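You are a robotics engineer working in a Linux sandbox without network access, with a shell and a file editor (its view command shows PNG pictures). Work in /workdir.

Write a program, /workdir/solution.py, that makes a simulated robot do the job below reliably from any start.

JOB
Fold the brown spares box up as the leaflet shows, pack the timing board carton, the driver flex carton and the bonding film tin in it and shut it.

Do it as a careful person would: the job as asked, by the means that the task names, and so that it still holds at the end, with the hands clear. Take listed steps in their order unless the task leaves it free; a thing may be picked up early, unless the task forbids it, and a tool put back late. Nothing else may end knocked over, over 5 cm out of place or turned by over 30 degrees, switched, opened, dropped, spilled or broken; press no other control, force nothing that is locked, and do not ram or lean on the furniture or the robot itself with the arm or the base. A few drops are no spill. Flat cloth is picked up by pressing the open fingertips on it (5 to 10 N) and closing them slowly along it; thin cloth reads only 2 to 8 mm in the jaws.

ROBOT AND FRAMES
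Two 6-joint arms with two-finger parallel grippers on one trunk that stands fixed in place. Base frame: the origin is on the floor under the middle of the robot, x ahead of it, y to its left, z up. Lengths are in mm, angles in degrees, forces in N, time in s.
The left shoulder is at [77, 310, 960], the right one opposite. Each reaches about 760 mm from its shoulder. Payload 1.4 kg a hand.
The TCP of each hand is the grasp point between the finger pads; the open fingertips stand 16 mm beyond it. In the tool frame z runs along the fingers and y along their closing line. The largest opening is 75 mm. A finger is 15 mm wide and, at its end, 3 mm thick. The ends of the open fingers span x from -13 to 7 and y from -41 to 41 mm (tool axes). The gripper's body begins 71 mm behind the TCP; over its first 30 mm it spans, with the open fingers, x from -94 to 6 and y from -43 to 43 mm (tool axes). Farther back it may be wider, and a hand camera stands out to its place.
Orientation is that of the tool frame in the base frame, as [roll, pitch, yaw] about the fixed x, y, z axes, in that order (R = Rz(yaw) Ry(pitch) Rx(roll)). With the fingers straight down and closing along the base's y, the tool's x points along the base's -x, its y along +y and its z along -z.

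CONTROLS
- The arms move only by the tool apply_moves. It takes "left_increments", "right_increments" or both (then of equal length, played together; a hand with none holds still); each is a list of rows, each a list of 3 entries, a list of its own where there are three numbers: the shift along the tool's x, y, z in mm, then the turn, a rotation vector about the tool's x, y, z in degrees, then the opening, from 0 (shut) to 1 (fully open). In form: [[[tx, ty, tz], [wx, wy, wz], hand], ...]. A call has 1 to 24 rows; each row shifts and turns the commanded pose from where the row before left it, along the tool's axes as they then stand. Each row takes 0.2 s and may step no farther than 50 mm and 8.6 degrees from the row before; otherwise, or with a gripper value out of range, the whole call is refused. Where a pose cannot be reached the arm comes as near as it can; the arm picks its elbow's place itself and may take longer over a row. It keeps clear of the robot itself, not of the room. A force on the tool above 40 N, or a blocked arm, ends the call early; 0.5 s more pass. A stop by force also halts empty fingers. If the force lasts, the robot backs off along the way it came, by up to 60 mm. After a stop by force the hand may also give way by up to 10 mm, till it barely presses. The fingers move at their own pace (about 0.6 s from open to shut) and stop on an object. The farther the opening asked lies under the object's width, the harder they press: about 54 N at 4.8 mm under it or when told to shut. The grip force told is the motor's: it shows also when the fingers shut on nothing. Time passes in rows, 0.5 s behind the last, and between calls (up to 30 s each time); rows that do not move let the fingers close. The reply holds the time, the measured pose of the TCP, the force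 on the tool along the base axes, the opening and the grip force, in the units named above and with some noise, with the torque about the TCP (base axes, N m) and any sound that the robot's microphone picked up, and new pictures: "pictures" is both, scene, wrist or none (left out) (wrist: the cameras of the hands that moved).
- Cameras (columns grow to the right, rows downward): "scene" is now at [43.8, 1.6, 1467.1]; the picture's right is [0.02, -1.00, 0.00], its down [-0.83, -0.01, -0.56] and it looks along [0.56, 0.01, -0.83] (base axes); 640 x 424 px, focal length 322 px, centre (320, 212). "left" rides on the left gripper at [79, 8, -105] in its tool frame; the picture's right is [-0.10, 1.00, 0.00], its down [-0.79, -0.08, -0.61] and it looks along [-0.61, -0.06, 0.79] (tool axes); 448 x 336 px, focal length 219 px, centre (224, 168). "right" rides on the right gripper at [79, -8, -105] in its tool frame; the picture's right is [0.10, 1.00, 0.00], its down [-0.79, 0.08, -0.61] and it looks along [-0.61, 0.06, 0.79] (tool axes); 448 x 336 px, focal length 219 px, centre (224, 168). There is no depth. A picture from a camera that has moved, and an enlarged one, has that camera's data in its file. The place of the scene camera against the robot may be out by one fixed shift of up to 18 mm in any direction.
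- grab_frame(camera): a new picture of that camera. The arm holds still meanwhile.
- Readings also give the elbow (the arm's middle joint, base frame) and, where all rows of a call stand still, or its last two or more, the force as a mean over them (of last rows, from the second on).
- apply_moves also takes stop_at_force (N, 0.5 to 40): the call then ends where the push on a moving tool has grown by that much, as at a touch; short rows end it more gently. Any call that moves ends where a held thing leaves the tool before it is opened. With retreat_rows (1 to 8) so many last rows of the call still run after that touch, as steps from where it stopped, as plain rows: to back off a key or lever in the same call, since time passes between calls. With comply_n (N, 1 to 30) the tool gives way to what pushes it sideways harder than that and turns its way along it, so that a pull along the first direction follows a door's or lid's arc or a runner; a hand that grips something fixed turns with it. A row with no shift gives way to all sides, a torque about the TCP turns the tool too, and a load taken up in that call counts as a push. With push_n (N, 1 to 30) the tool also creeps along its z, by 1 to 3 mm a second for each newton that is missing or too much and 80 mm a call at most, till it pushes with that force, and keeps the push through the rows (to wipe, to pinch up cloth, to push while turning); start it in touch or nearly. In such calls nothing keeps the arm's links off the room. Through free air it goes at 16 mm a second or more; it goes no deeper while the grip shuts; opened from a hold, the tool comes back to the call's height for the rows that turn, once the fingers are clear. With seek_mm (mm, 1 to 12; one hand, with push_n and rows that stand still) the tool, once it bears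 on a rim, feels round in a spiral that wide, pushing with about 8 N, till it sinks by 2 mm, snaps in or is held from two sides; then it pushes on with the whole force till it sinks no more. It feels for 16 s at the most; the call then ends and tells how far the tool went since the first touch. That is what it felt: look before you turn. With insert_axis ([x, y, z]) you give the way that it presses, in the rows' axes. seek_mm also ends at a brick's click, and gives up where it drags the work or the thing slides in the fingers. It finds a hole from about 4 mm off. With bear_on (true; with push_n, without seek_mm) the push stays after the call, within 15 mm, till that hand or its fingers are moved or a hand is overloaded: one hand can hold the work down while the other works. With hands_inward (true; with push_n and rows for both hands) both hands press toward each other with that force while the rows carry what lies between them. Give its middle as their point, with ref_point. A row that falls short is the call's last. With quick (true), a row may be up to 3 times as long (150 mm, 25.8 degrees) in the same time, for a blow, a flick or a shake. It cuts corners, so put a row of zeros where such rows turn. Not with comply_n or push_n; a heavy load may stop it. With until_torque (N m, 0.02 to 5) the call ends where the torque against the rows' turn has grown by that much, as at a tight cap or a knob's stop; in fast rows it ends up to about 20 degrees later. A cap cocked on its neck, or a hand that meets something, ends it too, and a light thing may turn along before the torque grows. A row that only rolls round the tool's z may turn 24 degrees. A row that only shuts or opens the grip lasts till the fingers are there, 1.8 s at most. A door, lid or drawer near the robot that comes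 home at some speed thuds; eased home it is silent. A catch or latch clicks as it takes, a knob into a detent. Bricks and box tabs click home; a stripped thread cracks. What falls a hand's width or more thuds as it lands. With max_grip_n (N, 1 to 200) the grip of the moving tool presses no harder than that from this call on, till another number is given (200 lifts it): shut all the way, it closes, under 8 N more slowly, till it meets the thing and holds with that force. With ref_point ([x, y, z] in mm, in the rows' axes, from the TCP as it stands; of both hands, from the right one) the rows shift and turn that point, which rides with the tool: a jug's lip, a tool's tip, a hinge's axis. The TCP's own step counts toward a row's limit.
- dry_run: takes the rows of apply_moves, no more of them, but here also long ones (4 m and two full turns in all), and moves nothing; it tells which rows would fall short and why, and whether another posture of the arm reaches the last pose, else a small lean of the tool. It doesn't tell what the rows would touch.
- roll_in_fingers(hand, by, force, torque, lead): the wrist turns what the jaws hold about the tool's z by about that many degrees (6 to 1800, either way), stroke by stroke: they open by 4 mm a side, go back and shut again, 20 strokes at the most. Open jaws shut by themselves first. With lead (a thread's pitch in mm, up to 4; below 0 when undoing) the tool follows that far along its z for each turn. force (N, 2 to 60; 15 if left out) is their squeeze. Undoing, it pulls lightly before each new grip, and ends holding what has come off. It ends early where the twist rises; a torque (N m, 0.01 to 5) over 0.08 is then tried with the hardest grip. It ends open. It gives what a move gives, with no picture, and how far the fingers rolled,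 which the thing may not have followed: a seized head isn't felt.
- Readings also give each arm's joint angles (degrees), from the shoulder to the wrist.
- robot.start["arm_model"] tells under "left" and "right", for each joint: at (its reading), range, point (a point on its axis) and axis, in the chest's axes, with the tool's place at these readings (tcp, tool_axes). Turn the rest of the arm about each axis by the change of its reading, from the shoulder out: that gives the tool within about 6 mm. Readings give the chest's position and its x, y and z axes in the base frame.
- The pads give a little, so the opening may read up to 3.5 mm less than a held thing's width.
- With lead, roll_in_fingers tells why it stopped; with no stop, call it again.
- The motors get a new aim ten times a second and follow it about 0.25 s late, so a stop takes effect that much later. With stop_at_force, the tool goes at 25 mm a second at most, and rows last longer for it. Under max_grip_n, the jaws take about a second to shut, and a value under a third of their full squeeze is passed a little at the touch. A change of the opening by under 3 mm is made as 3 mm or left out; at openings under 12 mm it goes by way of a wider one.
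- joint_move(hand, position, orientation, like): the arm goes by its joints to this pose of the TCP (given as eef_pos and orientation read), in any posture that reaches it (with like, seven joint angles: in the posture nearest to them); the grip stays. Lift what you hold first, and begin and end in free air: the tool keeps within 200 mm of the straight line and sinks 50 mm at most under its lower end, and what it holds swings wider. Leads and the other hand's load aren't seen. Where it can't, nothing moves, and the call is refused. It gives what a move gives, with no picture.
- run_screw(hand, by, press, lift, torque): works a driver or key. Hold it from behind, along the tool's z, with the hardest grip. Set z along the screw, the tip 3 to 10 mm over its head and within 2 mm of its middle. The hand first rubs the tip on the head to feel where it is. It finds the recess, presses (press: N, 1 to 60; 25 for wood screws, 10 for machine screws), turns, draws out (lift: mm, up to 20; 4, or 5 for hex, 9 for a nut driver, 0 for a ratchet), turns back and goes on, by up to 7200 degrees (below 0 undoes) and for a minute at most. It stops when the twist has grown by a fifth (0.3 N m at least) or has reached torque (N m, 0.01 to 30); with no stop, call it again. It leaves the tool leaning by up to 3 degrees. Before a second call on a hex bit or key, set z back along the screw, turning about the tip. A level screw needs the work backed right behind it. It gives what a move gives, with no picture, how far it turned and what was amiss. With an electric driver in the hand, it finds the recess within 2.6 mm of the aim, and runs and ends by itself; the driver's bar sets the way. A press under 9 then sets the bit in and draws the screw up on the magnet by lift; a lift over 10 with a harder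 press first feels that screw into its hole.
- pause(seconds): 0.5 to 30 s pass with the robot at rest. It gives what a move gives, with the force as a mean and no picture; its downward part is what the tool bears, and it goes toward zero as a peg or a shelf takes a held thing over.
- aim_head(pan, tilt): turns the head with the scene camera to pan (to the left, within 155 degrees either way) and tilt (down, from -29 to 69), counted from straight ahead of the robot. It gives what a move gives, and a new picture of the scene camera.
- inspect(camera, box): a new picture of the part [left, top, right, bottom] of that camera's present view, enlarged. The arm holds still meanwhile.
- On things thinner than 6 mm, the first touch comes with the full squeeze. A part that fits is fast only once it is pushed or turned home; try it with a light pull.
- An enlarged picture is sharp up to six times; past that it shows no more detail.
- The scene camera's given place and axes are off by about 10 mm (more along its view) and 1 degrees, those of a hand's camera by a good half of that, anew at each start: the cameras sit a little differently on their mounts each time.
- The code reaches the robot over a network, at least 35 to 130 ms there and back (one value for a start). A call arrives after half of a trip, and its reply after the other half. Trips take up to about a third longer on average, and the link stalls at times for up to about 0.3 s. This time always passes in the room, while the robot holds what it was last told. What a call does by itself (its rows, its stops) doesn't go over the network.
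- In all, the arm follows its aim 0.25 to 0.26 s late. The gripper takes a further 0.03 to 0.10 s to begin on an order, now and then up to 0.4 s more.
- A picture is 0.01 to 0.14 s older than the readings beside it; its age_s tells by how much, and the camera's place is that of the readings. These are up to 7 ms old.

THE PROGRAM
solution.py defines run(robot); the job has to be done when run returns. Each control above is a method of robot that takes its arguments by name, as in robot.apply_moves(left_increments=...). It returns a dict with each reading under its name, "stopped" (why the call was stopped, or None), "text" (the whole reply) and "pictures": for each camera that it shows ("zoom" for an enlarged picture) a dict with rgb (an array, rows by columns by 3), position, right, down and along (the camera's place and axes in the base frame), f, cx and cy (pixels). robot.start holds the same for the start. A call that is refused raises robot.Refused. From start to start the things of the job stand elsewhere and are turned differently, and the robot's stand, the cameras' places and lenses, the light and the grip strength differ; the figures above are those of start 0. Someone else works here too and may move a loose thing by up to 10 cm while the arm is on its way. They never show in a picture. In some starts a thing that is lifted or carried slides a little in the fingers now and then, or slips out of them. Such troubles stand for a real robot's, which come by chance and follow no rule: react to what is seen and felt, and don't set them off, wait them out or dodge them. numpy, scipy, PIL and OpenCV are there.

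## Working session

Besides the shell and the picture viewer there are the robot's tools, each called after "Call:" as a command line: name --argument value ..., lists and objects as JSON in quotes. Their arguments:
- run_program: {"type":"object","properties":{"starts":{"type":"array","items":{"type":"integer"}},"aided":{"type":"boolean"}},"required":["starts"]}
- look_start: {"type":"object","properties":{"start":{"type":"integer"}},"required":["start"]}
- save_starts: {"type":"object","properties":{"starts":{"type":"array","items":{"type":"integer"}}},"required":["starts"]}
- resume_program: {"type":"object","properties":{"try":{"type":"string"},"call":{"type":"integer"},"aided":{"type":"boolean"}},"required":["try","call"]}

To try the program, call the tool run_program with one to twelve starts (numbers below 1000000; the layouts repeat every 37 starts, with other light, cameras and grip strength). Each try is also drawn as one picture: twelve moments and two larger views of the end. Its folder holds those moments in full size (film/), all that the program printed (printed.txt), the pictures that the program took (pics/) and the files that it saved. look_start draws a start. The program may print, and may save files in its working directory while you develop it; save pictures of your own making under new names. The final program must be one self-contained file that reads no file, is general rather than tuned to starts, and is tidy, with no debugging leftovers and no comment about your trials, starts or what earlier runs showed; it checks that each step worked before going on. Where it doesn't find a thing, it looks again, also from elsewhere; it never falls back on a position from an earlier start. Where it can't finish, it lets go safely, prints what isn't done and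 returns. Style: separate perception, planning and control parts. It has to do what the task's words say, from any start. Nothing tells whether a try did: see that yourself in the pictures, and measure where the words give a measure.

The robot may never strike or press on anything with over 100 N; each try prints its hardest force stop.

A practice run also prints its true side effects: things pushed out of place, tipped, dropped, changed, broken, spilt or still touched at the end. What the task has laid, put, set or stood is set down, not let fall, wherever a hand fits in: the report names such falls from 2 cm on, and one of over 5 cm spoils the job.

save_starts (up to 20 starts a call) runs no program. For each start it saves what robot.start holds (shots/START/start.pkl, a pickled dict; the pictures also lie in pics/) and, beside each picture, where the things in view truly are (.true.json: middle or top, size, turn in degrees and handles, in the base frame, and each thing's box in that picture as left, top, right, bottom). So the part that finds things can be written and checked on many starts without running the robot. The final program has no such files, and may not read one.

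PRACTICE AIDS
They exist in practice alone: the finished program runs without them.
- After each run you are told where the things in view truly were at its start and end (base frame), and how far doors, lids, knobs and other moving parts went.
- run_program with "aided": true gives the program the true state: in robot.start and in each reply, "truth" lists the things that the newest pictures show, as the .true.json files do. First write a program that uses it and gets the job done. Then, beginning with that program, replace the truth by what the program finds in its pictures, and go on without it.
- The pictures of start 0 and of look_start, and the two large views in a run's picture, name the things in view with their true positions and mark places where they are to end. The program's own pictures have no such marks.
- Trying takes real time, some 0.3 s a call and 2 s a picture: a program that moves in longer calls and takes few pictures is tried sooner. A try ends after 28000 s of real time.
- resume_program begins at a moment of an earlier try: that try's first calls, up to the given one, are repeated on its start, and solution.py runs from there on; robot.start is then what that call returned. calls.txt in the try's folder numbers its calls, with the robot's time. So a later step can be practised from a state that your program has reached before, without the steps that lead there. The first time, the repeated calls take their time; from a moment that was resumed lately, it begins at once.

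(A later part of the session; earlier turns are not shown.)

```bash
cd /workdir; cat src/ctl.py src/plan.py
```

```text
from see import *

# =============================================================================
# Control
# =============================================================================

HANDS = {LEFT: 'left', RIGHT: 'right'}
JOINTS = [0, 1, 3, 4, 5, 6]                                 # the readings that belong to driven joints
LAG = np.array([0.22, 0.95, 0.45, 0.5, 0.57, 0.42])          # how far friction holds each joint back
STIFFNESS = np.radians([80, 80, 80, 10, 10, 10]) * 1000     # of the motors, N mm per degree
FLEX = np.array([0.06, 0.05, 0.1, 0.4, 0.4, 0.4]) / 1000    # beyond the motors, degrees per N mm
PLAY = np.array([0.15, 0.0, 0.0, 0.05, 0.05, 0.05])         # of the gears, to either side
TIP = np.array([0.5, 0.0, 16.0])                            # between the ends of the fingers, in the tool frame
FULL_OPENING = 75.0
TRUNK_CORNER = np.array([159.0, 859.0])                     # x and z of the upper front edge of the robot's stand
# The balls that the robot keeps off its stand: their centres in the tool frame, their radii, and which finger they ride on.
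BALL_CENTRES = np.array([[81, 0, -127]] + 2 * [[-71, 0, -80], [-19, 0, -45], [-2, 0, 0]], float)
BALL_RADII = np.array([30] + 2 * [48, 40, 24])
BALL_FINGERS = np.array([0, 1, 1, 1, -1, -1, -1])


def joint_angles(reply, hand):
    return np.array(reply[hand + '_joint angles'])[JOINTS]


def told_pose(reply, hand):
    rotation = Rotation.from_euler('xyz', reply[hand + '_orientation'], degrees=True).as_matrix()
    return frame(rotation, reply[hand + '_eef_pos'])


class Chain:
    """The kinematics of an arm as its controller has them."""

    def __init__(self, start, hand):
        model = start['arm_model'][hand]
        chest = Z * round(start['chest position'][2])
        self.zero = np.array(model['at'])[JOINTS]
        self.low, self.high = np.array(model['range'])[JOINTS].T
        self.points = np.array(model['point'])[JOINTS] + chest
        self.axes = np.array(model['axis'])[JOINTS]
        self.tool = frame(orthonormal(*model['tool_axes']), model['tcp'] + chest)

    def links(self, angles):
        """The tool's pose, and a point and the axis of each joint."""
        pose, points, axes = np.eye(4), [], []
        for point, axis, angle in zip(self.points, self.axes, angles - self.zero):
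            points.append(apply(pose, point))
            axes.append(pose[:3, :3] @ axis)
            pose = pose @ turn_about(point, axis, angle)
        return pose @ self.tool, np.array(points), np.array(axes)

    def pose(self, angles):
        return self.links(angles)[0]

    def solve(self, target, angles):
        """The joint angles near the given ones that reach the target, or None."""
        scale = np.array([1, 1, 1, 3, 3, 3.0])
        for _ in range(60):
            pose, points, axes = self.links(angles)
            error = np.r_[target[:3, 3] - pose[:3, 3], rotvec(target[:3, :3] @ pose[:3, :3].T)] * scale
            if np.abs(error).max() < 0.02:
                return angles
            slopes = np.vstack([np.radians(np.cross(axes, pose[:3, 3] - points).T), axes.T]) * scale[:, None]
            change = np.linalg.solve(slopes.T @ slopes + 0.01 * np.eye(6), slopes.T @ error)
            angles = np.clip(angles + change * min(1, 20 / np.abs(change).max()), self.low, self.high)
        return None

    def trunk_margin(self, angles, opening):
        centres = apply(self.pose(angles), BALL_CENTRES + np.outer(BALL_FINGERS, Y * opening / 2))
        return (np.linalg.norm(np.maximum(centres[:, ::2] - TRUNK_CORNER, 0), axis=1) - BALL_RADII).min()

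    def torques(self, angles, point, force):
        """The joint torques with which this point of the tool pushes with this force."""
        pose, points, axes = self.links(angles)
        return np.cross(axes, apply(pose, point) - points) @ force

    def weight_torques(self, angles):
        """The joint torques that carry the arm's own weight."""
        pose, points, axes = self.links(angles)
        middles = (points[1:4] + points[2:5]) / 2
        centres = [*middles, apply(pose, [-44, 0, -150]), apply(pose, [-35, 0, -90])]
        torques = np.zeros(6)
        for link, (centre, weight) in enumerate(zip(centres, (13.7, 9.8, 4.4, 3.9, 6.9)), 2):
            torques[:link] += weight * np.cross(axes[:link], centre - points[:link])[:, 2]
        return torques


class Step:
    """What an arm is to do at one moment. What is left out stays as it was."""

    def __init__(self, pose=None, opening=None, push=None, point=None, angles=None):
        self.pose = pose            # of the tool
        self.opening = opening      # of the fingers
        self.push = push            # the force with which the tool is to push
        self.point = point          # the point of the tool that pushes
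        self.angles = angles        # of the joints, worked out from the pose

    def towards(self, other, part, angles):
        """The step that lies this part of the way to another one."""
        def blend(mine, its):
            return mine if its is None else mine + (np.asarray(its, float) - mine) * part
        return Step(None, blend(self.opening, other.opening), blend(self.push, other.push),
                    blend(self.point, other.point), angles)


class Arm:
    """One soft arm: where it truly is, and the command that brings it to a pose with a push."""

    def __init__(self, start, hand):
        self.hand = hand
        self.chain = Chain(start, hand)
        self.camera = inverse(told_pose(start, hand)) @ View(start['pictures'][hand]).pose
        self.offsets = np.zeros(6)          # true joint angles less their readings
        self.mount = np.eye(4)              # true place of the arm's foot against its told one
        self.lens = np.eye(4)               # true place of the hand camera against its told one
        self.read(start)
        self.goal = Step(opening=start[hand + '_grip_width'], point=TIP)
        self.forget_command()

    def read(self, reply):
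        """Takes the joint angles from the told pose, which is given more finely than they are."""
        coarse = joint_angles(reply, self.hand)
        fine = self.chain.solve(told_pose(reply, self.hand), coarse)
        self.reading = coarse if fine is None or np.abs(fine - coarse).max() > 0.3 else fine

    def forget_command(self):
        """Takes the present readings as the command, as the robot does after a stop."""
        self.command = self.reading.copy()
        self.lead = np.zeros(6)             # against the friction
        self.trim = np.zeros(6)             # against the error that was left
        self.goal.push = np.zeros(3)
        self.goal.angles = self.angles

    def slack(self, angles, strain):
        """How far the links lie beyond the readings when the command leads these by the strain."""
        friction = np.clip(strain, -LAG, LAG)
        torques = self.chain.weight_torques(angles) + STIFFNESS * (strain - friction)
        return self.offsets - FLEX * torques - PLAY * friction / LAG

    @property
    def angles(self):
        return self.reading + self.slack(self.reading, self.command - self.reading)

    @property
    def pose(self):
        return self.pose_at(self.angles)

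    @property
    def aim(self):
        return self.pose_at(self.goal.angles)

    @property
    def miss(self):
        """How far the pushing point is from its goal."""
        return apply(self.pose, self.goal.point) - apply(self.aim, self.goal.point)

    def pose_at(self, angles):
        return self.mount @ self.chain.pose(angles)

    def solve(self, pose, near=None, opening=0.0):
        angles = self.chain.solve(inverse(self.mount) @ pose, self.goal.angles if near is None else near)
        return angles if angles is not None and self.chain.trunk_margin(angles, opening) > 0 else None

    def line(self, steps, stride=20.0, turn=5.0, rise=4.0, last=None, least=1):
        """A path along straight lines through the steps, by at most this stride, turn and rise of force a row."""
        path = [last or self.goal]
        for step in steps:
            first = path[-1]
            start = self.pose_at(first.angles)
            end = start if step.pose is None else step.pose
            count = max(least, steps_between(start, end, stride, turn))
            if step.push is not None:
                count = max(count, int(np.ceil(length(step.push - first.push) / rise)))
            for k in range(1, count + 1):
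                row = first.towards(step, k / count, None)
                row.angles = self.solve(between(start, end, k / count), path[-1].angles, row.opening)
                if row.angles is None:
                    raise Trouble(f'the {self.hand} hand cannot reach {end[:3, 3].round()}')
                path.append(row)
        return path[1:]

    def command_for(self, step):
        """The command for the next step: it leads by the friction and by the push."""
        change = step.angles - self.goal.angles
        self.lead = np.clip(self.lead + 6 * change, -LAG, LAG)
        self.trim *= 0.97 ** np.abs(change).max()
        self.goal = step
        strain = self.lead + self.trim + self.chain.torques(step.angles, step.point, step.push) / STIFFNESS
        command = step.angles - self.slack(step.angles, strain) + strain
        return np.clip(command, self.chain.low + 0.1, self.chain.high - 0.1)

    def correct(self):
        """Changes lead and trim so that the joints make up what they still lack."""
        lack = self.goal.angles - self.angles
        pose, points, axes = self.chain.links(self.angles)
        levers = np.linalg.norm(np.cross(axes, apply(pose, self.goal.point) - points), axis=1)
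        lacking = np.abs(np.radians(lack)) * levers > 0.5
        sliding = np.sign(lack) * self.lead > 0.5 * LAG
        self.trim += np.where(lacking & sliding, 0.8 * lack, 0)
        self.trim[lacking & ~sliding] = 0
        self.lead = np.where(lacking & ~sliding, np.sign(lack) * LAG * 0.7, self.lead)

    def rows_needed(self, command):
        return steps_between(self.chain.pose(self.command), self.chain.pose(command), 44, 7.6)

    def rows(self, command, count):
        """That many rows of apply_moves, which lead to the command."""
        poses = [self.chain.pose(self.command + (command - self.command) * k / count) for k in range(count + 1)]
        self.command = command
        twists = [twist_of(inverse(first) @ last) for first, last in zip(poses, poses[1:])]
        opening = float(np.clip(self.goal.opening / FULL_OPENING, 0, 1))
        return [[twist[:3].tolist(), twist[3:].tolist(), opening] for twist in twists]

    def calibrate(self, sightings):
        """Fits the arm's errors to sightings (reading, command, true pose of the camera, its covariance)."""
        spread = np.r_[[3.0] * 6, 6, 6, 6, 0.7, 0.7, 0.7, 15, 15, 15, 1, 1, 2]
        self.offsets = np.zeros(6)
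        angles = [reading + self.slack(reading, command - reading) for reading, command, *_ in sightings]
        noise = np.diag([0.3, 0.3, 0.3, 0.1, 0.1, 0.1]) ** 2
        whiteners = [np.linalg.inv(np.linalg.cholesky(covariance + noise)) for *_, covariance in sightings]

        def mount(errors):
            return shift(self.chain.points[0]) @ nudge(errors[12:]) @ shift(-self.chain.points[0])

        def misses(errors):
            foot, lens = mount(errors), self.camera @ nudge(errors[6:12])
            twists = [whitener @ twist_of(inverse(seen) @ foot @ self.chain.pose(q + errors[:6]) @ lens)
                      for q, whitener, (_, _, seen, _) in zip(angles, whiteners, sightings)]
            return np.r_[np.ravel(twists), errors / spread]

        errors = least_squares(misses, np.zeros(18), x_scale=spread, max_nfev=6).x
        fit = least_squares(misses, errors, x_scale=spread, loss='soft_l1', f_scale=2, max_nfev=10)
        self.offsets, self.lens, self.mount = fit.x[:6], nudge(fit.x[6:12]), mount(fit.x)
        self.goal.angles = self.angles
        return float(np.median(np.abs(fit.fun[:-18])))


class Rig:
    """Both arms and the cameras."""

    def __init__(self, robot):
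        self.robot = robot
        self.reply = robot.start
        self.arms = {side: Arm(robot.start, hand) for side, hand in HANDS.items()}
        self.head = None                    # the latest wide view of the scene camera
        self.head_error = np.eye(4)         # true pose of that camera against its told one

    def note(self, reply):
        self.reply = reply
        for arm in self.arms.values():
            arm.read(reply)
        return reply

    def synchronise(self, side):
        """Makes the robot's command and the one kept here the same, by a move to a stated pose."""
        arm = self.arms[side]
        pose = arm.chain.pose(arm.command)
        orientation = Rotation.from_matrix(pose[:3, :3]).as_euler('xyz', degrees=True)
        self.note(self.robot.joint_move(hand=arm.hand, position=pose[:3, 3].tolist(), orientation=orientation.tolist(),
                                        like=np.insert(arm.command, 2, 0).tolist()))

    def play(self, paths, **options):
        """Runs the arms together along their paths, given by side."""
        rows = {self.arms[side]: [] for side in paths}
        for k in range(max(map(len, paths.values()))):
            commands = {arm: arm.command_for(path[min(k, len(path) - 1)]) for arm, path in zip(rows, paths.values())}
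            count = max(arm.rows_needed(command) for arm, command in commands.items())
            for arm, command in commands.items():
                rows[arm] += arm.rows(command, count)
        for first in range(0, max(map(len, rows.values())), 24):
            increments = {arm.hand + '_increments': each[first:first + 24] for arm, each in rows.items()}
            reply = self.note(self.robot.apply_moves(**increments, **options))
            if reply['stopped'] or 'out of reach' in reply['text']:
                for side in paths:
                    self.arms[side].forget_command()
                    if not reply['stopped']:
                        self.synchronise(side)
                raise Trouble('a move was stopped: ' + (reply['stopped'] or 'out of reach'))

    def move(self, side, *steps, stride=20.0, turn=5.0, **options):
        self.play({side: self.arms[side].line(steps, stride, turn)}, **options)

    def move_both(self, steps, stride=20.0, turn=5.0):
        """Moves the hands through their steps, given by side, so that they reach each step together."""
        paths = {side: [] for side in steps}
        for together in zip(*steps.values()):
            legs = [self.arms[side].line([step], stride, turn, last=(paths[side] or [None])[-1])
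                    for side, step in zip(steps, together)]
            count = max(map(len, legs))
            for side, step in zip(steps, together):
                paths[side] += self.arms[side].line([step], last=(paths[side] or [None])[-1], least=count)
        self.play(paths)

    def settle(self, *sides, within=1.2):
        """Corrects the commands till the hands, in free air, are at their goals."""
        for _ in range(4):
            astray = [side for side in sides if length(self.arms[side].miss) > within]
            if not astray:
                return
            for side in astray:
                self.arms[side].correct()
            self.play({side: [self.arms[side].goal] for side in astray})

    def width(self, side):
        return self.reply[HANDS[side] + '_grip_width']

    def force(self, side):
        return np.array(self.reply[HANDS[side] + '_contact_force'])

    def picture(self, camera):
        return View(self.robot.grab_frame(camera=camera)['pictures'][camera])

    def hand_view(self, side):
        """A picture of this hand's camera, with the camera's true pose."""
        arm = self.arms[side]
        view = self.picture(arm.hand)
        view.pose = arm.pose @ arm.camera @ arm.lens
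        return view

    def scene_view(self):
        self.head = self.picture('scene')
        self.head.pose = self.head_error @ self.head.pose
        return self.head

    def close_view(self, points):
        """An enlarged picture of the scene camera that shows these points."""
        pixels = self.head.project(points)
        size = np.array(self.head.rgb.shape[1::-1], float)
        middle = (pixels.min(0) + pixels.max(0)) / 2
        half = size / 2 * min(1.0, (np.ptp(pixels, axis=0) / size).max() * 1.15)
        middle = np.clip(middle, half, size - half)
        box = [int(round(edge)) for edge in (*(middle - half), *(middle + half))]
        view = View(self.robot.inspect(camera='scene', box=box)['pictures']['zoom'])
        view.pose = self.head.pose
        return view
from ctl import *

# =============================================================================
# Planning
# =============================================================================

HAND_CORNERS = np.array([[x, y, z] for x, z, half in ((6, 16, 41), (-94, -71, 43), (92, -105, 21))
                         for y in (-half, half)])
DRAG_SPOTS = [(68, -149), (110, -98), (110, 92), (105, 168), (105, 208), (54, 264)]    # near corners of panels


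def upright(heading):
    """The tool pointing straight down, with its x axis (the camera's side) along this level heading."""
    return np.column_stack([heading, np.cross(-Z, heading), -Z])


def tool_at(rotation, place, point=TIP):
    """The pose of the tool that is turned so and has this point of it at this place."""
    return frame(rotation, place - rotation @ point)


def parking_pose(side, table):
    return frame(upright(-X), [260, -side * 440, table + 220])


def survey_poses(arm, side, box, count=12):
    """Varied postures from which the hand's camera sees the flat blank, ordered so that the ways are short."""
    chance = np.random.default_rng(0)
    table = box[2, 3]
    farthest = apply(box, BLANK_RIM.points)[:, 0].max() - 60
    postures = []
    for _ in range(600):
        rotation = (rot(Z, side * chance.uniform(-60, 100)) @ rot(X, chance.uniform(-35, 35))
                    @ rot(Y, chance.uniform(-25, 30)) @ upright(-X))
        spot = apply(box, [chance.uniform(-70, 70), chance.uniform(-80, 60), 0])
        eye = spot - rotation @ [-0.4, 0, 0.92] * chance.uniform(180, 250)
        pose = tool_at(rotation, eye, arm.camera[:3, 3])
        corners = apply(pose, HAND_CORNERS)
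        if corners[:, 2].min() < table + 75 or corners[:, 0].max() > farthest or corners[:, 0].min() < 190:
            continue
        angles = arm.solve(pose)
        if angles is not None and np.minimum(angles - arm.chain.low, arm.chain.high - angles).min() > 6:
            postures.append(angles)
        if len(postures) == 5 * count:
            break
    postures = np.array(postures)
    scaled = postures / postures.std(0)
    chosen = [0]
    while len(chosen) < count:
        chosen.append(np.linalg.norm(scaled[:, None] - scaled[chosen], axis=2).min(1).argmax())
    ordered = [arm.goal.angles]
    while chosen:
        nearest = min(chosen, key=lambda k: np.abs(postures[k] - ordered[-1]).max())
        chosen.remove(nearest)
        ordered.append(postures[nearest])
    return [arm.pose_at(angles) for angles in ordered[1:]]


def clear_of(pose, floor):
    """The pose, raised if need be till all of the hand is above the floor."""
    return shift(Z * max(0.0, floor - apply(pose, HAND_CORNERS)[:, 2].min())) @ pose


def transit(arm, pose, floor, opening=None, near=None):
    """A path that rises above the floor, swings over to above the pose and comes straight down to it."""
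    path = arm.line([Step(clear_of(arm.aim, floor), push=np.zeros(3))], stride=25)
    above = arm.solve(clear_of(pose, floor), near)
    if above is None:
        raise Trouble(f'the {arm.hand} hand cannot reach {pose[:3, 3].round()}')
    first = path[-1]
    count = int(np.abs(above - first.angles).max() / 6) + 1
    for k in range(1, count + 1):
        angles = first.angles + (above - first.angles) * k / count
        raised = arm.solve(clear_of(arm.pose_at(angles), floor), angles)
        path.append(first.towards(Step(opening=opening), 1, angles if raised is None else raised))
    return path + arm.line([Step(pose)], stride=25, last=path[-1])


def ease(arm, poses, near=None):
    """How far the joints stay from their limits and the arm from being stretched along these poses; and the first posture."""
    margin, first = np.inf, None
    for pose in poses:
        near = arm.solve(pose, near)
        if near is None:
            return -np.inf, None
        first = near if first is None else first
        margin = min(margin, (near - arm.chain.low).min(), (arm.chain.high - near).min(), near[2] - 30)
    return margin, first


def pressing(heading, lean):
    """The tool with its camera towards this heading and its top leaning that way too."""
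    return rot(np.cross(Z, heading), lean) @ upright(heading)


def slid(box, target, part):
    """The blank's pose this part of the way to the target, turning about its middle."""
    rotation = rot(Z, yaw_of(box) + wrap(yaw_of(target) - yaw_of(box)) * part)
    middle = apply(box, BLANK_MIDDLE) * (1 - part) + apply(target, BLANK_MIDDLE) * part
    return frame(rotation, middle - rotation @ BLANK_MIDDLE)


def drag_stroke(arms, boxes, table_edge):
    """For each hand, the fingertip's poses that slide the blank through the box poses; None if there are none."""
    spots = [[side * x, y, CARD] for x, y in DRAG_SPOTS for side in (LEFT, RIGHT)]
    tracks = [np.array([apply(box, spot) for box in boxes]) for spot in spots]
    choices = {}
    for side, arm in arms.items():
        choices[side] = []
        for track in tracks:
            towards_foot = (arm.chain.points[0] - track.mean(0)) * [1, 1, 0]
            rotation = pressing(towards_foot / length(towards_foot), 20)
            poses = [tool_at(rotation, place) for place in track]
            if track[:, 0].min() > max(table_edge + 20, 260) and (side * track[:, 1]).max() < 40:
                margin = ease(arm, poses)[0]
                if margin > 3:
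                    choices[side].append((min(margin, 15), track, poses))
    best, stroke = 0, None
    for left_margin, left_track, left_poses in choices[LEFT]:
        for right_margin, right_track, right_poses in choices[RIGHT]:
            gap = (left_track - right_track)[:, 1].min()
            score = min(gap, 220) + 3 * min(left_margin, right_margin)
            if gap > 140 and score > best:
                best, stroke = score, {LEFT: left_poses, RIGHT: right_poses}
    return stroke


def crease_frame(name, along):
    """A frame on the table under this place of a panel's crease: x towards the panel's free edge, z up."""
    panel = PANELS[name]
    outward = np.cross(Z, panel.axis)
    return frame(np.column_stack([outward, -panel.axis, Z]), panel.crease * [1, 1, 0] + along * np.abs(panel.axis))


def fingertip(crease, facing, x, z, lean, push=(0, 0)):
    """The shut fingers at a place in a crease's frame, their top leaning towards its x, pushing along its x and z."""
    rotation = rot(Y, lean) @ upright(facing * Y)
    return Step(crease @ tool_at(rotation, np.array([x, 0, z])), 0, crease[:3, :3] @ [push[0], 0, push[1]], TIP)


def straddle(crease, facing, lean, inset, tilt, width, lift=0.0, push=0.0, opening=None):
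    """The jaws across a crease, the inner fingertip inset on the card, their top tilted inward."""
    point = TIP - facing * Y * (width / 2 + 1.5) + X * 6 * np.sign(lean)
    rotation = rot(Y, -tilt) @ pressing(facing * Y, lean)
    return Step(crease @ tool_at(rotation, np.array([-inset, 0, CARD + lift]), point),
                width if opening is None else opening, -Z * push, point)


def clasp(crease, facing, lean, angle, radius, opening=0.0, push=0.0, offset=(0, 0)):
    """The jaws on both faces of a panel that stands at this angle, their tips this far from its crease."""
    place = np.array([radius * cos(angle) + offset[0], 0, CARD / 2 + radius * sin(angle) + offset[1]])
    return Step(crease @ tool_at(rot(Y, 90 - angle) @ pressing(facing * Y, lean), place), opening, -Z * push, TIP)


OUTER, INNER = 1, -1


class Jaws:
    """Steps for jaws that close across a crease. Places and pushes are given along the crease frame's x and z."""

    def __init__(self, crease, facing, lean):
        self.crease, self.facing, self.lean = crease, facing, lean

    def fingertip(self, finger, width):
        return TIP + finger * self.facing * Y * width / 2 + X * 6 * np.sign(self.lean)

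    def step(self, finger, x, z, tilt, width, push=(0, 0), opening=None):
        """This finger's tip at a place, with the top of the tool tilted inward."""
        point = self.fingertip(finger, width)
        rotation = rot(Y, -tilt) @ pressing(self.facing * Y, self.lean)
        return Step(self.crease @ tool_at(rotation, np.array([x, 0, z]), point), width if opening is None else opening,
                    self.crease[:3, :3] @ [push[0], 0, push[1]], point)

    def place(self, pose, finger, width):
        """Where this finger's tip is when the tool has this pose."""
        return apply(inverse(self.crease) @ pose, self.fingertip(finger, width))[::2]
```

```bash
cd /workdir; cat dev/h.py dev/ops.py; cat dev/e24.py; cat src/job.py
```

```text
import sys,pickle,time; sys.path.insert(0,'/workdir/src')
from job import *
np.set_printoptions(precision=1,suppress=True,linewidth=200)
SHORT={'left':'L','right':'R','front':'f','back':'b','ear':'ear','wall':'','side':'side'}
class Spy:
    def __init__(s,robot,n=0,truth=None):
        s.robot=robot; s.start=robot.start; s.n=n; s.truth=truth or {}; s.Refused=robot.Refused; s.see(robot.start)
    def see(s,r):
        for t in r.get('truth',None) or []: s.truth[t['name'].replace('brown spares box ','')]=t
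        ex=[f'{k}: {v}' for k,v in r.items() if k not in ('text','stopped','truth','pictures','clock','arm_model','taken') and not k.startswith(('left','right','chest','head','stops so far','stopped')) and 'of its own' not in k]
        if ex or r.get('stopped'): print('  !!',s.n,r.get('stopped') or '',ex)
        return r
    def __getattr__(s,name):
        def f(*a,**k):
            s.n+=1
            r=s.see(getattr(s.robot,name)(*a,**k))
            if 'left_joint angles' in r:
                with open('log.txt','a') as f:
                    f.write(f"{s.n} {name} t={r['clock']} rows={len(k.get('left_increments',k.get('right_increments',[])))} {ang(True)}\n")
                    for side,arm in J.arms.items():
                        if arm.hand+'_increments' in k or name!='apply_moves':
                            q=joint_angles(r,arm.hand); f.write(f"    {arm.hand} q{q} strain{arm.command-q} F{-np.array(r[arm.hand+'_contact_force'])} w{r[arm.hand+'_grip_width']}\n")
                with open('text.txt','a') as f: f.write(f"--- {s.n}\n"+r['text'][:r['text'].find('truth')]+'\n')
            return r
        return f
def begin(robot,path=None):
    global J
    if path is None: J=Job(Spy(robot))
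    else:
        J,n,truth=pickle.load(open('../'+path+'.pkl','rb')); J.rig.robot=Spy(robot,n,truth)
    return J
def save(name):
    sp=J.rig.robot; J.rig.robot=None; rp=J.rig.reply; J.rig.reply={k:v for k,v in rp.items() if k!='pictures'}
    pickle.dump((J,sp.n,sp.truth),open(name+'.pkl','wb')); J.rig.robot=sp; print('saved',name,'call',sp.n)
_LAST={}
def ang(full=False):
    return ' '.join(''.join(SHORT.get(w,w) for w in k.split())+'=%d'%round(t['now']) for k,t in J.rig.robot.truth.items() if 'now' in t and abs(t['now'])>0.7 and (full or abs(t['now']-_LAST.get(k,0))>1.5 or 'side' not in k and 'ear' not in k) and not (not full and _LAST.update({k:t['now']})))
def tbox():
    t=J.rig.robot.truth['brown spares box']; return np.array([*t['centre'],t['yaw'],t['tilt']])
def tip(side,pt=TIP): return apply(inverse(J.box)@J.arms[side].pose,pt)
def frc(side): return -J.box[:3,:3].T@J.rig.force(side)
def rep(tag,*sides):
    print(tag,*[f'{tip(s,J.arms[s].goal.point)} F{frc(s)} w{J.rig.reply[HANDS[s]+"_grip_width"]:.1f}' for s in sides],ang(),tbox())
def zoom(name,half=130,at=(0,0,20)):
    v=J.rig.close_view(apply(J.box,np.array(at)+np.array([[-half,0,0],[half,0,0]]))); cv2.imwrite(f'z_{name}.png',v.rgb[...,::-1]); keep(name,v); return v
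def keep(name,v): pickle.dump((v,J.box,dict(J.rig.robot.truth),[a.pose for a in J.arms.values()]),open(f'v_{name}.pkl','wb'))
def snap(name,side):
    v=J.rig.hand_view(side); cv2.imwrite(f'z_{name}.png',v.rgb[...,::-1]); keep(name,v); return v

def ctip(C,s): return apply(inverse(C)@J.arms[s].pose,TIP)
def crep(tag,C,*sides):
    print(tag,*[f'{ctip(C,s)} F{-C[:3,:3].T@J.rig.force(s)}' for s in sides],ang(),tbox()[[0,1,3,4]])
def pick(s,make,opts):
    o=[(ease(J.arms[s],[x.pose for x in make(f)],J.arms[s].chain.zero)[0],f) for f in opts]; print('  ease',HANDS[s],[(round(float(m),1),f) for m,f in o]); return max(o)[1]
def choose(make,opts,cost=lambda o:0):
    o=[(min(ease(J.arms[x[0]],[y.pose for y in make(*x[1:])],J.arms[x[0]].chain.zero)[0],14)-cost(x),x) for x in opts]
    m,x=max(o); print('  choice',round(float(m),1),x); return x

def _segd(a,b,c,d):
    t=np.linspace(0,1,12)[:,None]; P=a+(b-a)*t; Q=c+(d-c)*t
    return np.linalg.norm(P[:,None]-Q[None],axis=2).min()
def _caps(ch,q):
    pose,p,ax=ch.links(q); T=lambda v:apply(pose,v)
    return [(p[2],p[3],45),(p[3],p[4],55),(p[4],p[5],50),(p[5],T([-44,0,-96]),47),(T([-21,0,-70]),T([0,0,0]),16),(T([79,0,-105]),T([30,0,-120]),18)]
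def gap(ql,qr):
    A=_caps(J.arms[LEFT].chain,ql);B=_caps(J.arms[RIGHT].chain,qr)
    G=np.array([[_segd(a[0],a[1],b[0],b[1])-a[2]-b[2] for b in B] for a in A])
    return round(G.min()),tuple(map(int,np.unravel_index(G.argmin(),G.shape)))
def cgap(): return gap(J.arms[LEFT].command,J.arms[RIGHT].command)
from h import *
SIDES=(LEFT,RIGHT)
def look(j,rim=SPINE_RIM):
    j.park(*[s for s in SIDES if length(j.arms[s].aim[:3,3]-parking_pose(s,j.table)[:3,3])>5] or [LEFT]); j.rig.scene_view(); sh=j.find_again(rim,); print('look %.2f'%sh,j.box[:2,3],round(yaw_of(j.box),1),ang(),tbox()[[0,1,3,4]])
def jrep(tag,j,s,K,finger=OUTER):
    a=j.arms[s]; R=(inverse(K.crease)@a.pose)[:3,:3]
    print(' ',tag,K.place(a.pose,finger,j.rig.width(s)),'tilt %.0f w %.1f'%(np.degrees(np.arctan2(R[0,2],-R[2,2])),j.rig.width(s)),'F',-K.crease[:3,:3].T@j.rig.force(s),ang(),tbox()[[0,1,3,4]],cgap())
def holder(j,s,spot,away,lean=30):
    place=apply(j.box,[*spot,CARD]); a=j.box[:3,:3]@np.r_[away,0]/length(away)
    def make(hd,l): return [Step(tool_at(rot(np.cross(Z,a),l)@upright(rot(Z,hd)@a),place))]
    _,hd,l=choose(make,[(s,hd,lean) for hd in (90,-90,45,-45,0)],lambda x:abs(abs(x[1])-90)/15)
    return make(hd,l)[0].pose
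def press_steps(pose,push):
    return [Step(shift(Z*5)@pose,0,point=TIP),Step(shift(Z*-3)@pose),Step(pose,push=push)]
def unpress_steps(pose,up=50):
    return [Step(shift(Z*-2)@pose,push=np.zeros(3)),Step(shift(Z*up)@pose)]
def fold(j,s,name,L,spot,along=0,d=24,end=(-22,20),lo=30,push=6):
    g=j.rig; C=j.box@crease_frame(name,along); out=C[:3,0]
    def make(f,l):
        K=Jaws(C,f,l); return [K.step(INNER,-d,CARD,-4,75),K.step(INNER,-d,CARD,24,60),K.step(OUTER,L+8,0,-lo,50),K.step(OUTER,*end,-lo,50)]
    _,f,lean=choose(make,[(s,f,l) for f in (1,-1) for l in (0,15,-15)],lambda x:abs(x[2])/2)
    K=Jaws(C,f,lean); H=holder(j,-s,spot,-(j.box[:3,:3].T@out)[:2])
    j.go({s:K.step(INNER,-d,20,-4,75).pose,-s:shift(Z*55-70*out)@H},None,height=65)
    g.move_both({s:[K.step(INNER,-d,9,-4,75)],-s:[Step(opening=0)]}); g.settle(s,within=2)
    g.move(s,K.step(INNER,-d,0,-4,75),K.step(INNER,-d,CARD,-4,75,(0,-14)),stride=4); jrep('down',j,s,K)
    w=d+L
    g.move(s,K.step(INNER,-d,CARD,-4,w,(0,-14),w-14),max_grip_n=6); w=g.width(s); jrep('closed',j,s,K)
    g.move(s,K.step(INNER,-d,CARD,-3,w,(-3,-21),w-18),max_grip_n=14)
    g.move(s,K.step(INNER,-d,CARD,24,w-6,(-3,-21),w-18),turn=6); jrep('lifted',j,s,K)
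    g.move(s,K.step(INNER,-d,CARD,22,75,(0,-12)),K.step(INNER,-d,CARD+6,10,75),K.step(OUTER,L+12,8,-lo,60),turn=6)
    w=42
    g.move_both({s:[K.step(OUTER,L+10,4,-lo,w)],-s:[Step(shift(Z*12)@H)]}); jrep('ready',j,s,K)
    g.move(-s,*press_steps(H,3*out-20*Z),stride=4)
    g.move(s,K.step(OUTER,L+8,-1,-lo,w),K.step(OUTER,L-3,-1,-lo,w,(-push,0)),stride=5); jrep('touch',j,s,K)
    g.move(s,K.step(OUTER,.8*L,8,-lo,w,(-push,1)),K.step(OUTER,.5*L,.45*L,-8,w,(-push,0)),stride=5); jrep('scooped',j,s,K)
    g.move(s,K.step(OUTER,0,.55*L,3,w,(-push+1,0)),stride=8); jrep('upright',j,s,K)
    g.move(s,K.step(OUTER,*end,-3,w,(-push-1,-3)),stride=8); jrep('over',j,s,K)
    g.move(s,K.step(OUTER,12,30,-5,w),K.step(OUTER,30,60,-10,w),stride=10); jrep('off',j,s,K)
    g.move(-s,Step(push=-Z*8),*unpress_steps(H),stride=50)
def ears(j,side,ts=76,e=17,r=36):
    g=j.rig; s=side; a=j.arms[s]
    H=holder(j,-s,(-s*50,0),(-s,0)); first=True
    for name,end in (('back ear',1),('front ear',-1)):
        def E(phi,opening=0,out=0,push=0):
            flat=tool_at(np.column_stack([-end*Y,np.cross(-side*X,-end*Y),-side*X]),np.array([side*(129.7-e+out),end*(65.8+r),CARD/2]))
            P=j.box@panel_poses({('side',side):ts,(name,side):phi})[name,side]
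            return Step(P@flat,opening,P[:3,2]*push,TIP)
        ok=[p for p in range(0,161,5) if ease(a,[E(p).pose],a.chain.zero)[0]>3]; p0,top=ok[0],ok[-1]; print(name,side,p0,top)
        if first:
            j.go({s:E(p0,out=35).pose,-s:shift(Z*50)@H},None,height=65); g.move_both({s:[E(p0,60,out=35)],-s:[Step(opening=0)]})
            g.move(-s,*press_steps(H,-12*Z),stride=10); first=False
        else: j.go({s:E(p0,out=35).pose},60,height=65)
        g.move(s,E(p0,60),stride=10); g.move(s,E(p0,0),max_grip_n=25); w=g.width(s); print('  pinched',w,ang())
        g.move(s,*[E(p,push=1) for p in np.linspace(p0,top,22)[1:]],turn=7.5); print('  top',g.width(s),ang(),tbox())
        g.move(s,*[E(p) for p in np.linspace(top,85,11)[1:]],turn=7.5)
        g.move(s,E(85,18),E(85,18),E(85,18,out=45),stride=12); print('  off',ang(),tbox())
    g.move(-s,*unpress_steps(H),stride=50)
def prise(j,s,K,L,d=24,P=22,lat=2,S=11,tilt=24):
    g=j.rig
    g.move(s,K.step(INNER,-d,9,-3,75)); g.settle(s,within=2)
    g.move(s,K.step(INNER,-d,0,-3,75),K.step(INNER,-d,CARD,-3,75,(0,-P)),stride=4); jrep('down',j,s,K)
    w=d+L
    g.move(s,K.step(INNER,-d,CARD,-3,w,(0,-P),w-14),max_grip_n=S); w=g.width(s); jrep('closed',j,s,K)
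    g.move(s,K.step(INNER,-d,CARD,3,w,(-lat,-P),w-14),K.step(INNER,-d,CARD,tilt,w-6,(-lat,-P),w-14),turn=6); jrep('lifted',j,s,K)
    g.move(s,K.step(INNER,-d,CARD,tilt-2,75,(0,-12)),K.step(INNER,-d,CARD+8,10,75),turn=6)
def lean_pose(place,heading,lean_to,lean):
    return tool_at(rot(np.cross(Z,lean_to),lean)@upright(heading),place)
def hold_pose(j,spot,heading,lean_to,lean):
    B=j.box[:3,:3]; return lean_pose(apply(j.box,[*spot,CARD]),B@rot(Z,heading)@X,B@rot(Z,lean_to)@X,lean)
def raise_front(j,s=RIGHT,lo=20,f=-1,hold=((-15,10),225,135,32)):
    g=j.rig; B=j.box[:3,:3]; a=j.arms[s]
    K=Jaws(j.box@crease_frame('top',f*18),f,0); F=Jaws(j.box@crease_frame('front',f*5),f,0); out=F.crease[:3,0]
    H=hold_pose(j,*hold)
    j.go({s:K.step(INNER,-21,20,-3,75).pose,-s:shift(Z*70+B@(-s*150*X+30*Y))@H},75,height=75)
    prise(j,s,K,48.5,d=21,tilt=29); w=42
    g.move_both({s:[F.step(OUTER,102,14,-lo,60),F.step(OUTER,100,4,-lo,w)],-s:[Step(shift(Z*60)@H,0),Step(shift(Z*12)@H)]}); jrep('ready',j,s,F)
    g.move(-s,*press_steps(H,3*out-20*Z),stride=4)
    g.move(s,F.step(OUTER,99,-1,-lo,w),F.step(OUTER,92,-1,-lo,w,(-6,0)),stride=5); jrep('touch',j,s,F)
    g.move(s,F.step(OUTER,88,12,-lo,w,(-6,3)),F.step(OUTER,76,38,-lo,w,(-5,1)),stride=6); jrep('scooped',j,s,F)
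    g.move(s,F.step(OUTER,47,62,-12,w,(-3,0)),F.step(OUTER,10,74,-8,w,(-3,0)),stride=8); jrep('upright',j,s,F)
    g.move(s,F.step(OUTER,-10,72,-8,w,(-4,-2)),stride=8); jrep('over',j,s,F)
    g.move(s,F.step(OUTER,25,90,-8,w),F.step(OUTER,45,110,-8,w),stride=10); jrep('off',j,s,F)
    return F,H
def roll(j,F,H,s=RIGHT,t=-8):
    g=j.rig
    g.move(s,F.step(INNER,75,105,t,0),F.step(INNER,72,58,t,0),stride=15)
    g.move(s,F.step(INNER,35,68,t,0,(-3,0)),F.step(INNER,3,80,t,0,(-4,0)),stride=8); jrep('r up',j,s,F,INNER)
    g.move(s,F.step(INNER,-20,72,t,0,(-5,-3)),F.step(INNER,-31,55,t,0,(-2,-6)),stride=6); jrep('r over',j,s,F,INNER)
    g.move(-s,Step(push=-Z*8),*unpress_steps(H,70),Step(shift(Z*70+j.box[:3,:3]@(-s*120*X))@H),stride=50)
    g.move(s,F.step(INNER,-32,50,8,0,(0,-6)),F.step(INNER,-32,46,8,48,(0,-6)),stride=6); jrep('r open',j,s,F,INNER); zoom('open')
    g.move(s,F.step(INNER,-29,30,0,40,(2,-6)),stride=5); jrep('r down',j,s,F,INNER)
    g.move(s,F.step(INNER,-25,16,0,30,(2,-3)),stride=5); jrep('r down2',j,s,F,INNER); zoom('down')
    g.move(s,F.step(0,-3,14,0,0),max_grip_n=30); jrep('r shut',j,s,F,INNER)
    g.move(s,F.step(0,-3,14,0,0),max_grip_n=200); jrep('r shut2',j,s,F,INNER)
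def slide(j,s,grip,target,opening=40):
    """grip: tool pose in the box frame"""
    g=j.rig; up=shift(-Z*45)
    j.go({s:j.box@grip@up},opening,height=65); g.move(s,Step(j.box@grip,point=TIP),stride=12); g.move(s,Step(opening=0),max_grip_n=25); print('slide w',g.width(s))
    g.move(s,*[Step(slid(j.box,target,p)@grip) for p in np.linspace(0,1,6)[1:]],stride=12,turn=4); j.box=target
    g.move(s,Step(opening=opening),Step(),Step(),Step(j.box@grip@up),stride=12)
def side_grip(side,ts=72,facing=-1):
    flat=tool_at(np.column_stack([facing*Y,np.cross(-side*X,facing*Y),-side*X]),np.array([side*(131.7-22),0,CARD/2]))
    return panel_poses({('side',side):ts})['side',side]@flat
def kangle(j,s,K,finger=OUTER):
    x,z=K.place(j.arms[s].pose,finger,j.rig.width(s)); return np.degrees(np.arctan2(z-CARD/2,x))
def set_side(j,s,goal=147,hold=20):
    g=j.rig; C=j.box@crease_frame(('side',s),0); out=C[:3,0]; w=42
    def make(f,l):
        K=Jaws(C,f,l); return [K.step(OUTER,30,30,-10,w),K.step(OUTER,-25,20,-3,w)]
    _,f,lean=choose(make,[(s,f,0) for f in (1,-1)])
    K=Jaws(C,f,lean); H=holder(j,-s,(-s*45,0),(-s,0))
    j.go({s:K.step(OUTER,30,60,-10,w).pose,-s:shift(Z*55)@H},None,height=75)
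    g.move_both({s:[K.step(OUTER,28,30,-8,w)],-s:[Step(opening=0)]})
    g.move(-s,*press_steps(H,3*out-15*Z),stride=4)
    g.move(s,K.step(OUTER,0,30,3,w,(-4,0)),K.step(OUTER,-24,24,-3,w,(-7,-3)),stride=8); jrep('over %.0f'%kangle(j,s,K),j,s,K)
    for pz in range(14,33,3):
        g.move(s,K.step(OUTER,-28,21,-3,w,(-7,-pz))); th=kangle(j,s,K); jrep('push %d %.0f'%(pz,th),j,s,K)
        if th>goal: break
    g.note(g.robot.pause(seconds=hold)); jrep('held %.0f'%kangle(j,s,K),j,s,K)
    g.move(s,K.step(OUTER,-22,24,-3,w,(-4,-2)),K.step(OUTER,12,32,-5,w),K.step(OUTER,28,60,-8,w),stride=10); print('     rest',ang(True))
    g.move(-s,Step(push=-Z*8),*unpress_steps(H),stride=50)
def wall_grip(side,y,facing,lean=0,out=0,z=CARD):
    return tool_at(rot(Y,side*out)@rot(X,-lean)@upright(facing*Y),np.array([side*86.5,y,z+6*abs(sin(lean))]))
def take_wall(j,s,y=0,facing=-1,press=15,side=None,lean=0,out=0):
    g=j.rig; G=wall_grip(side or s,y,facing,lean,out)
    j.go({s:j.box@shift(Z*65)@G},36,height=68); g.move(s,Step(j.box@shift(Z*8)@G,point=TIP),stride=15); g.move(s,Step(opening=0),max_grip_n=25)
    print('  wall w',g.width(s),ang())
    if press: g.move(s,Step(j.box@G,push=-Z*press),max_grip_n=40)
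    return G
def leave_wall(j,s,G):
    g=j.rig; g.move(s,Step(j.box@shift(Z*2)@G,push=np.zeros(3)),Step(opening=30),Step(),Step(),Step(j.box@shift(Z*65)@G),stride=20)
def set_side2(j,s,gain=10,hold=18,along=0,lean=0,w=42):
    g=j.rig; K=Jaws(j.box@crease_frame(('side',s),along),-s,lean)
    j.go({s:K.step(OUTER,30,60,-10,w).pose},w,height=65)
    g.move(s,K.step(OUTER,28,30,-8,w))
    g.move(s,K.step(OUTER,0,30,3,w,(-4,0)),K.step(OUTER,-24,24,-3,w,(-7,-3)),stride=8); ref=kangle(j,s,K); jrep('over %.0f'%ref,j,s,K)
    pz=14; t0=g.reply['clock']
    while g.reply['clock']<t0+hold:
        g.move(s,K.step(OUTER,-26,21,-3,w,(-6,-pz)),Step(),Step(),Step()); got=kangle(j,s,K)-ref; print('   ',pz,round(got,1),ang())
        pz=np.clip(pz+(1.5 if got<gain-2 else -4 if got>gain-1 else 0),4,20)
    g.move(s,K.step(OUTER,-22,24,-3,w,(-4,-2)),K.step(OUTER,12,32,-5,w),K.step(OUTER,22,65,-5,w),stride=10); print('     rest',ang(True))
def ear_step(j,name,side,phi,opening=0,out=0,push=0,ts=93,e=19,r=36,off=0,lean=15):
    end=1 if name=='back ear' else -1
    flat=tool_at(np.column_stack([-end*Y,np.cross(-side*X,-end*Y),-side*X])@rot(Y,-lean),np.array([side*(129.7-e+out),end*(65.8+r),CARD/2+off]))
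    P=j.box@panel_poses({('side',side):ts,(name,side):phi})[name,side]
    return Step(P@flat,opening,P[:3,2]*push,TIP)
def ear_range(j,name,side):
    a=j.arms[side]; E=lambda p:ear_step(j,name,side,p).pose
    lo=min(p for p in range(-10,81,5) if p==80 or ease(a,[E(x) for x in range(80,p-1,-5)],a.chain.zero)[0]>5)
    hi=max(p for p in range(80,161,5) if p==80 or ease(a,[E(x) for x in range(80,p+1,5)],a.chain.zero)[0]>5)
    return lo,hi
def ears2(j,s,now=-18):
    g=j.rig
    for name in ('back ear','front ear'):
        E=lambda *a,**k:ear_step(j,name,s,*a,**k)
        p0,top=ear_range(j,name,s); off=-35*np.tan(np.radians(p0-now)); print(name,s,p0,top)
        j.go({s:E(p0,out=35,off=off,r=30).pose},46,height=65)
        g.move(s,E(p0,46,off=off,r=30),stride=10); g.move(s,E(p0,24,r=33),E(p0,12),stride=8,max_grip_n=25); g.move(s,Step(opening=0)); print('  pinched',g.width(s),ang())
        g.move(s,*[E(p,push=1) for p in np.linspace(p0,top,22)[1:]],turn=7.5); print('  top',g.width(s),ang(),tbox())
        g.move(s,*[E(p) for p in np.linspace(top,85,11)[1:]],turn=7.5)
        g.move(s,E(85,18),E(85,18),E(85,18,out=45),stride=12); print('  off',ang(),tbox())
def carry(j,s,G,target,press=15):
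    g=j.rig; U=shift(Z*2)
    g.move(s,Step(j.box@U@G,push=np.zeros(3)),*[Step(slid(j.box,target,p)@U@G) for p in np.linspace(0,1,6)[1:]],stride=12,turn=4); j.box=target
    g.settle(s)
    if press: g.move(s,Step(j.box@G,push=-Z*press),max_grip_n=40)
def hold(j,s,H,push):
    j.go({s:H@shift(-Z*65)},0,height=68); j.rig.move(s,Step(H@shift(-Z*6),point=TIP),stride=15); j.rig.move(s,*press_steps(H,push)[1:],stride=4)
def unhold(j,s,H):
    j.rig.move(s,Step(push=-Z*8),Step(shift(Z*-2)@H,push=np.zeros(3)),Step(shift(Z*4)@H),Step(H@shift(-Z*70)),stride=25)
def base_hold(j,s,x=35,lean=32,y=0,heading=270): return hold_pose(j,(s*x,y),heading,90-90*s,lean)
def set_both(j,drop=4.5,hold=18,t=-15,first=13):
    g=j.rig; K={s:Jaws(j.box@crease_frame(('side',s),0),-s,0) for s in SIDES}
    both=lambda f,**k:g.move_both({s:f(s,lambda x,z,p=(0,0):K[s].step(0,x,z,t,0,p)) for s in SIDES},**k)
    at=lambda s:K[s].place(j.arms[s].pose,0,0)
    j.go({s:K[s].step(0,42,60,t,0).pose for s in SIDES},0,height=65)
    both(lambda s,S:[S(38,32)]); g.settle(*SIDES,within=2)
    both(lambda s,S:[S(22,32,(-1,0)),S(4,33,(-4,0)),S(-20,27,(-7,-3))],stride=8); ref={s:at(s) for s in SIDES}; print('  over',ref,ang(),tbox(),cgap())
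    pz={s:first for s in SIDES}; t0=g.reply['clock']
    while g.reply['clock']<t0+hold:
        both(lambda s,S:[S(-22,24,(-6,-pz[s])),Step(),Step(),Step()]); got={s:ref[s][1]-at(s)[1] for s in SIDES}; print('   ',[(float(pz[s]),at(s)-ref[s]) for s in SIDES],ang())
        for s in SIDES: pz[s]=np.clip(pz[s]+(1.5 if got[s]<drop-1 else -4 if got[s]>drop-.3 else 0),4,20)
    both(lambda s,S:[S(-18,27,(-4,-2)),S(14,34),S(26,65)],stride=10); print('     rest',ang(True),tbox())
def lid_hold(j,s): return base_hold(j,s,72,30,150)
def front2(j,G,s=RIGHT,f=-1,lo=22,along=20,lean=-15):
    g=j.rig; F=Jaws(j.box@crease_frame('front',along),f,lean); h=-s; out=F.crease[:3,0]; S=lambda x,z,t,p=(0,0):F.step(INNER,x+2.7,z,t,0,p)
    up=turn_about(np.array([0,279.,0]),X,-4.5)@turn_about(np.array([-86.5,0,0]),Y,-6)
    j.go({s:S(112,40,-lo).pose},0,height=65)
    g.move_both({h:[Step(j.box@up@G,push=np.zeros(3))],s:[S(108,2,-lo)]},stride=10); g.settle(s,within=2); jrep('lifted',j,s,F); zoom('lifted',at=(0,-80,0))
    g.move_both({h:[Step(push=out*1),Step(push=out*5)],s:[S(84,2,-lo,(-1,0)),S(83,2,-lo,(-6,0))]},stride=8); jrep('under',j,s,F); print(tip(h))
    g.move_both({h:[Step(j.box@shift(Z*2)@G,push=5*out-4*Z),Step(j.box@G,push=-20*Z+4*out)],s:[S(83,5,-lo,(-6,3)),S(82,10,-lo,(-6,4))]},stride=5); jrep('down',j,s,F); print(tip(h))
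    g.move(s,S(68,36,-lo,(-5,2)),stride=6); jrep('scooped',j,s,F)
    g.move(s,S(47,64,-12,(-3,0)),S(10,78,-8,(-3,0)),stride=8); jrep('upright',j,s,F)
    return F
def roll2(j,F,s=RIGHT):
    g=j.rig; S=lambda x,z,t,p=(0,0),w=0:F.step(INNER,x,z,t,w,p)
    g.move(s,S(-5,82,-5,(-6,0)),stride=8); jrep('r up',j,s,F,INNER)
    g.move(s,S(-22,76,0,(-6,-3)),stride=6); jrep('r 45',j,s,F,INNER)
    g.move(s,S(-33,58,0,(-2,-7)),stride=6); jrep('r 80',j,s,F,INNER)
    g.move(s,S(-35,48,0,(0,-9)),stride=6); jrep('r 90',j,s,F,INNER); zoom('flat')
    g.move(s,S(-35,44,8,(0,-9),50),stride=6); jrep('r open',j,s,F,INNER)
    g.move(s,S(-32,30,0,(2,-8),44),stride=5); jrep('r down',j,s,F,INNER)
    g.move(s,S(-25,18,0,(2,-4),34),stride=5); jrep('r down2',j,s,F,INNER); zoom('down')
    g.move(s,F.step(0,-3,14,0,0),max_grip_n=30); jrep('r shut',j,s,F,INNER)
    g.move(s,F.step(0,-3,14,0,0),max_grip_n=200); jrep('r shut2',j,s,F,INNER)
from ops import *
def run(robot):
    j=begin(robot,'051_start12/B'); g=j.rig; G=j.G
    F=front2(j,G); j.F=F; save('front')
    if F.place(j.arms[RIGHT].pose,0,0)[1]>81 : return
    roll2(j,F); s=RIGHT
    g.move(s,F.step(0,-3,14,0,40),F.step(0,-3,14,0,40),F.step(0,-3,70,0,40)); j.park(RIGHT); zoom('tray'); print(ang(True)); save('tray')
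from plan import *

# =============================================================================
# The job
# =============================================================================

BENCH_HEIGHT = 740.0    # a first guess; the blank's size in the pictures corrects it


def levelled(pose):
    return frame(rot(Z, yaw_of(pose)), pose[:3, 3])


class Job:
    def __init__(self, robot):
        self.rig = Rig(robot)
        self.arms = self.rig.arms
        self.table = BENCH_HEIGHT
        self.box = None
        self.table_edge = 250.0
        self.sightings = {LEFT: [], RIGHT: []}

    def go(self, poses, opening=None, height=90):
        """Takes hands through free air, at this height over the table or more, to their poses, given by side."""
        self.rig.play({side: transit(self.arms[side], pose, self.table + height, opening)
                       for side, pose in poses.items()})

    def park(self, *sides, height=90):
        self.go({side: parking_pose(side, self.table) for side in sides}, height=height)

    def find_blank(self):
        view = self.rig.scene_view()
        rough, share = search_blank(view, self.table)
        camera, _, fitting = locate_camera(view, rough, (8, 5, 3, 2, 2))
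        seen = view.pose @ inverse(camera) @ rough
        close = self.rig.close_view(apply(seen, BLANK_RIM.points))
        camera, _, fitting = locate_camera(close, seen, (8, 5, 3, 2, 2))
        seen = view.pose @ inverse(camera) @ seen
        self.box = levelled(seen)
        self.table = self.box[2, 3]
        self.rig.head_error = self.box @ inverse(seen)
        view.pose = self.rig.head_error @ view.pose

    def find_again(self, rim):
        view = self.rig.close_view(apply(self.box, np.vstack([rim.points + 15 * rim.normals])))
        self.box, share = locate_box(view, self.box, rim)
        return share

    def find_blank_again(self):
        self.box, _ = search_blank(self.rig.scene_view(), self.table)
        return self.find_again(BLANK_RIM)

    def calibrate(self, side):
        arm = self.arms[side]
        for k, pose in enumerate(survey_poses(arm, side, self.box)):
            self.go({side: pose}, height=70)
            camera, covariance, fitting = locate_camera(self.rig.hand_view(side), self.box)
            if fitting > 90:
                self.sightings[side].append((arm.reading, arm.command, camera, covariance))
                if k in (0, 2):
                    arm.calibrate(self.sightings[side])
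        print(arm.calibrate(self.sightings[side]))

    def drag(self, target):
        """Slides the blank to the target under a fingertip of each hand."""
        boxes = [slid(self.box, target, part) for part in np.linspace(0, 1, 7)]
        stroke = drag_stroke(self.arms, boxes, self.table_edge)
        self.go({side: shift(Z * 25) @ poses[0] for side, poses in stroke.items()}, 0)
        steps = {}
        for side, poses in stroke.items():
            steps[side] = [Step(shift(Z * 5) @ poses[0], point=TIP), Step(poses[0], push=-Z * 7)]
            for first, last in zip(poses, poses[1:]):
                way = last[:3, 3] - first[:3, 3]
                steps[side].append(Step(last, push=7 * (0.45 * way / max(length(way), 1.0) - Z)))
            steps[side] += [Step(push=-Z * 2), Step(shift(Z * 20) @ poses[-1], push=np.zeros(3))]
        self.rig.move_both(steps, stride=12)
        self.box = target
```

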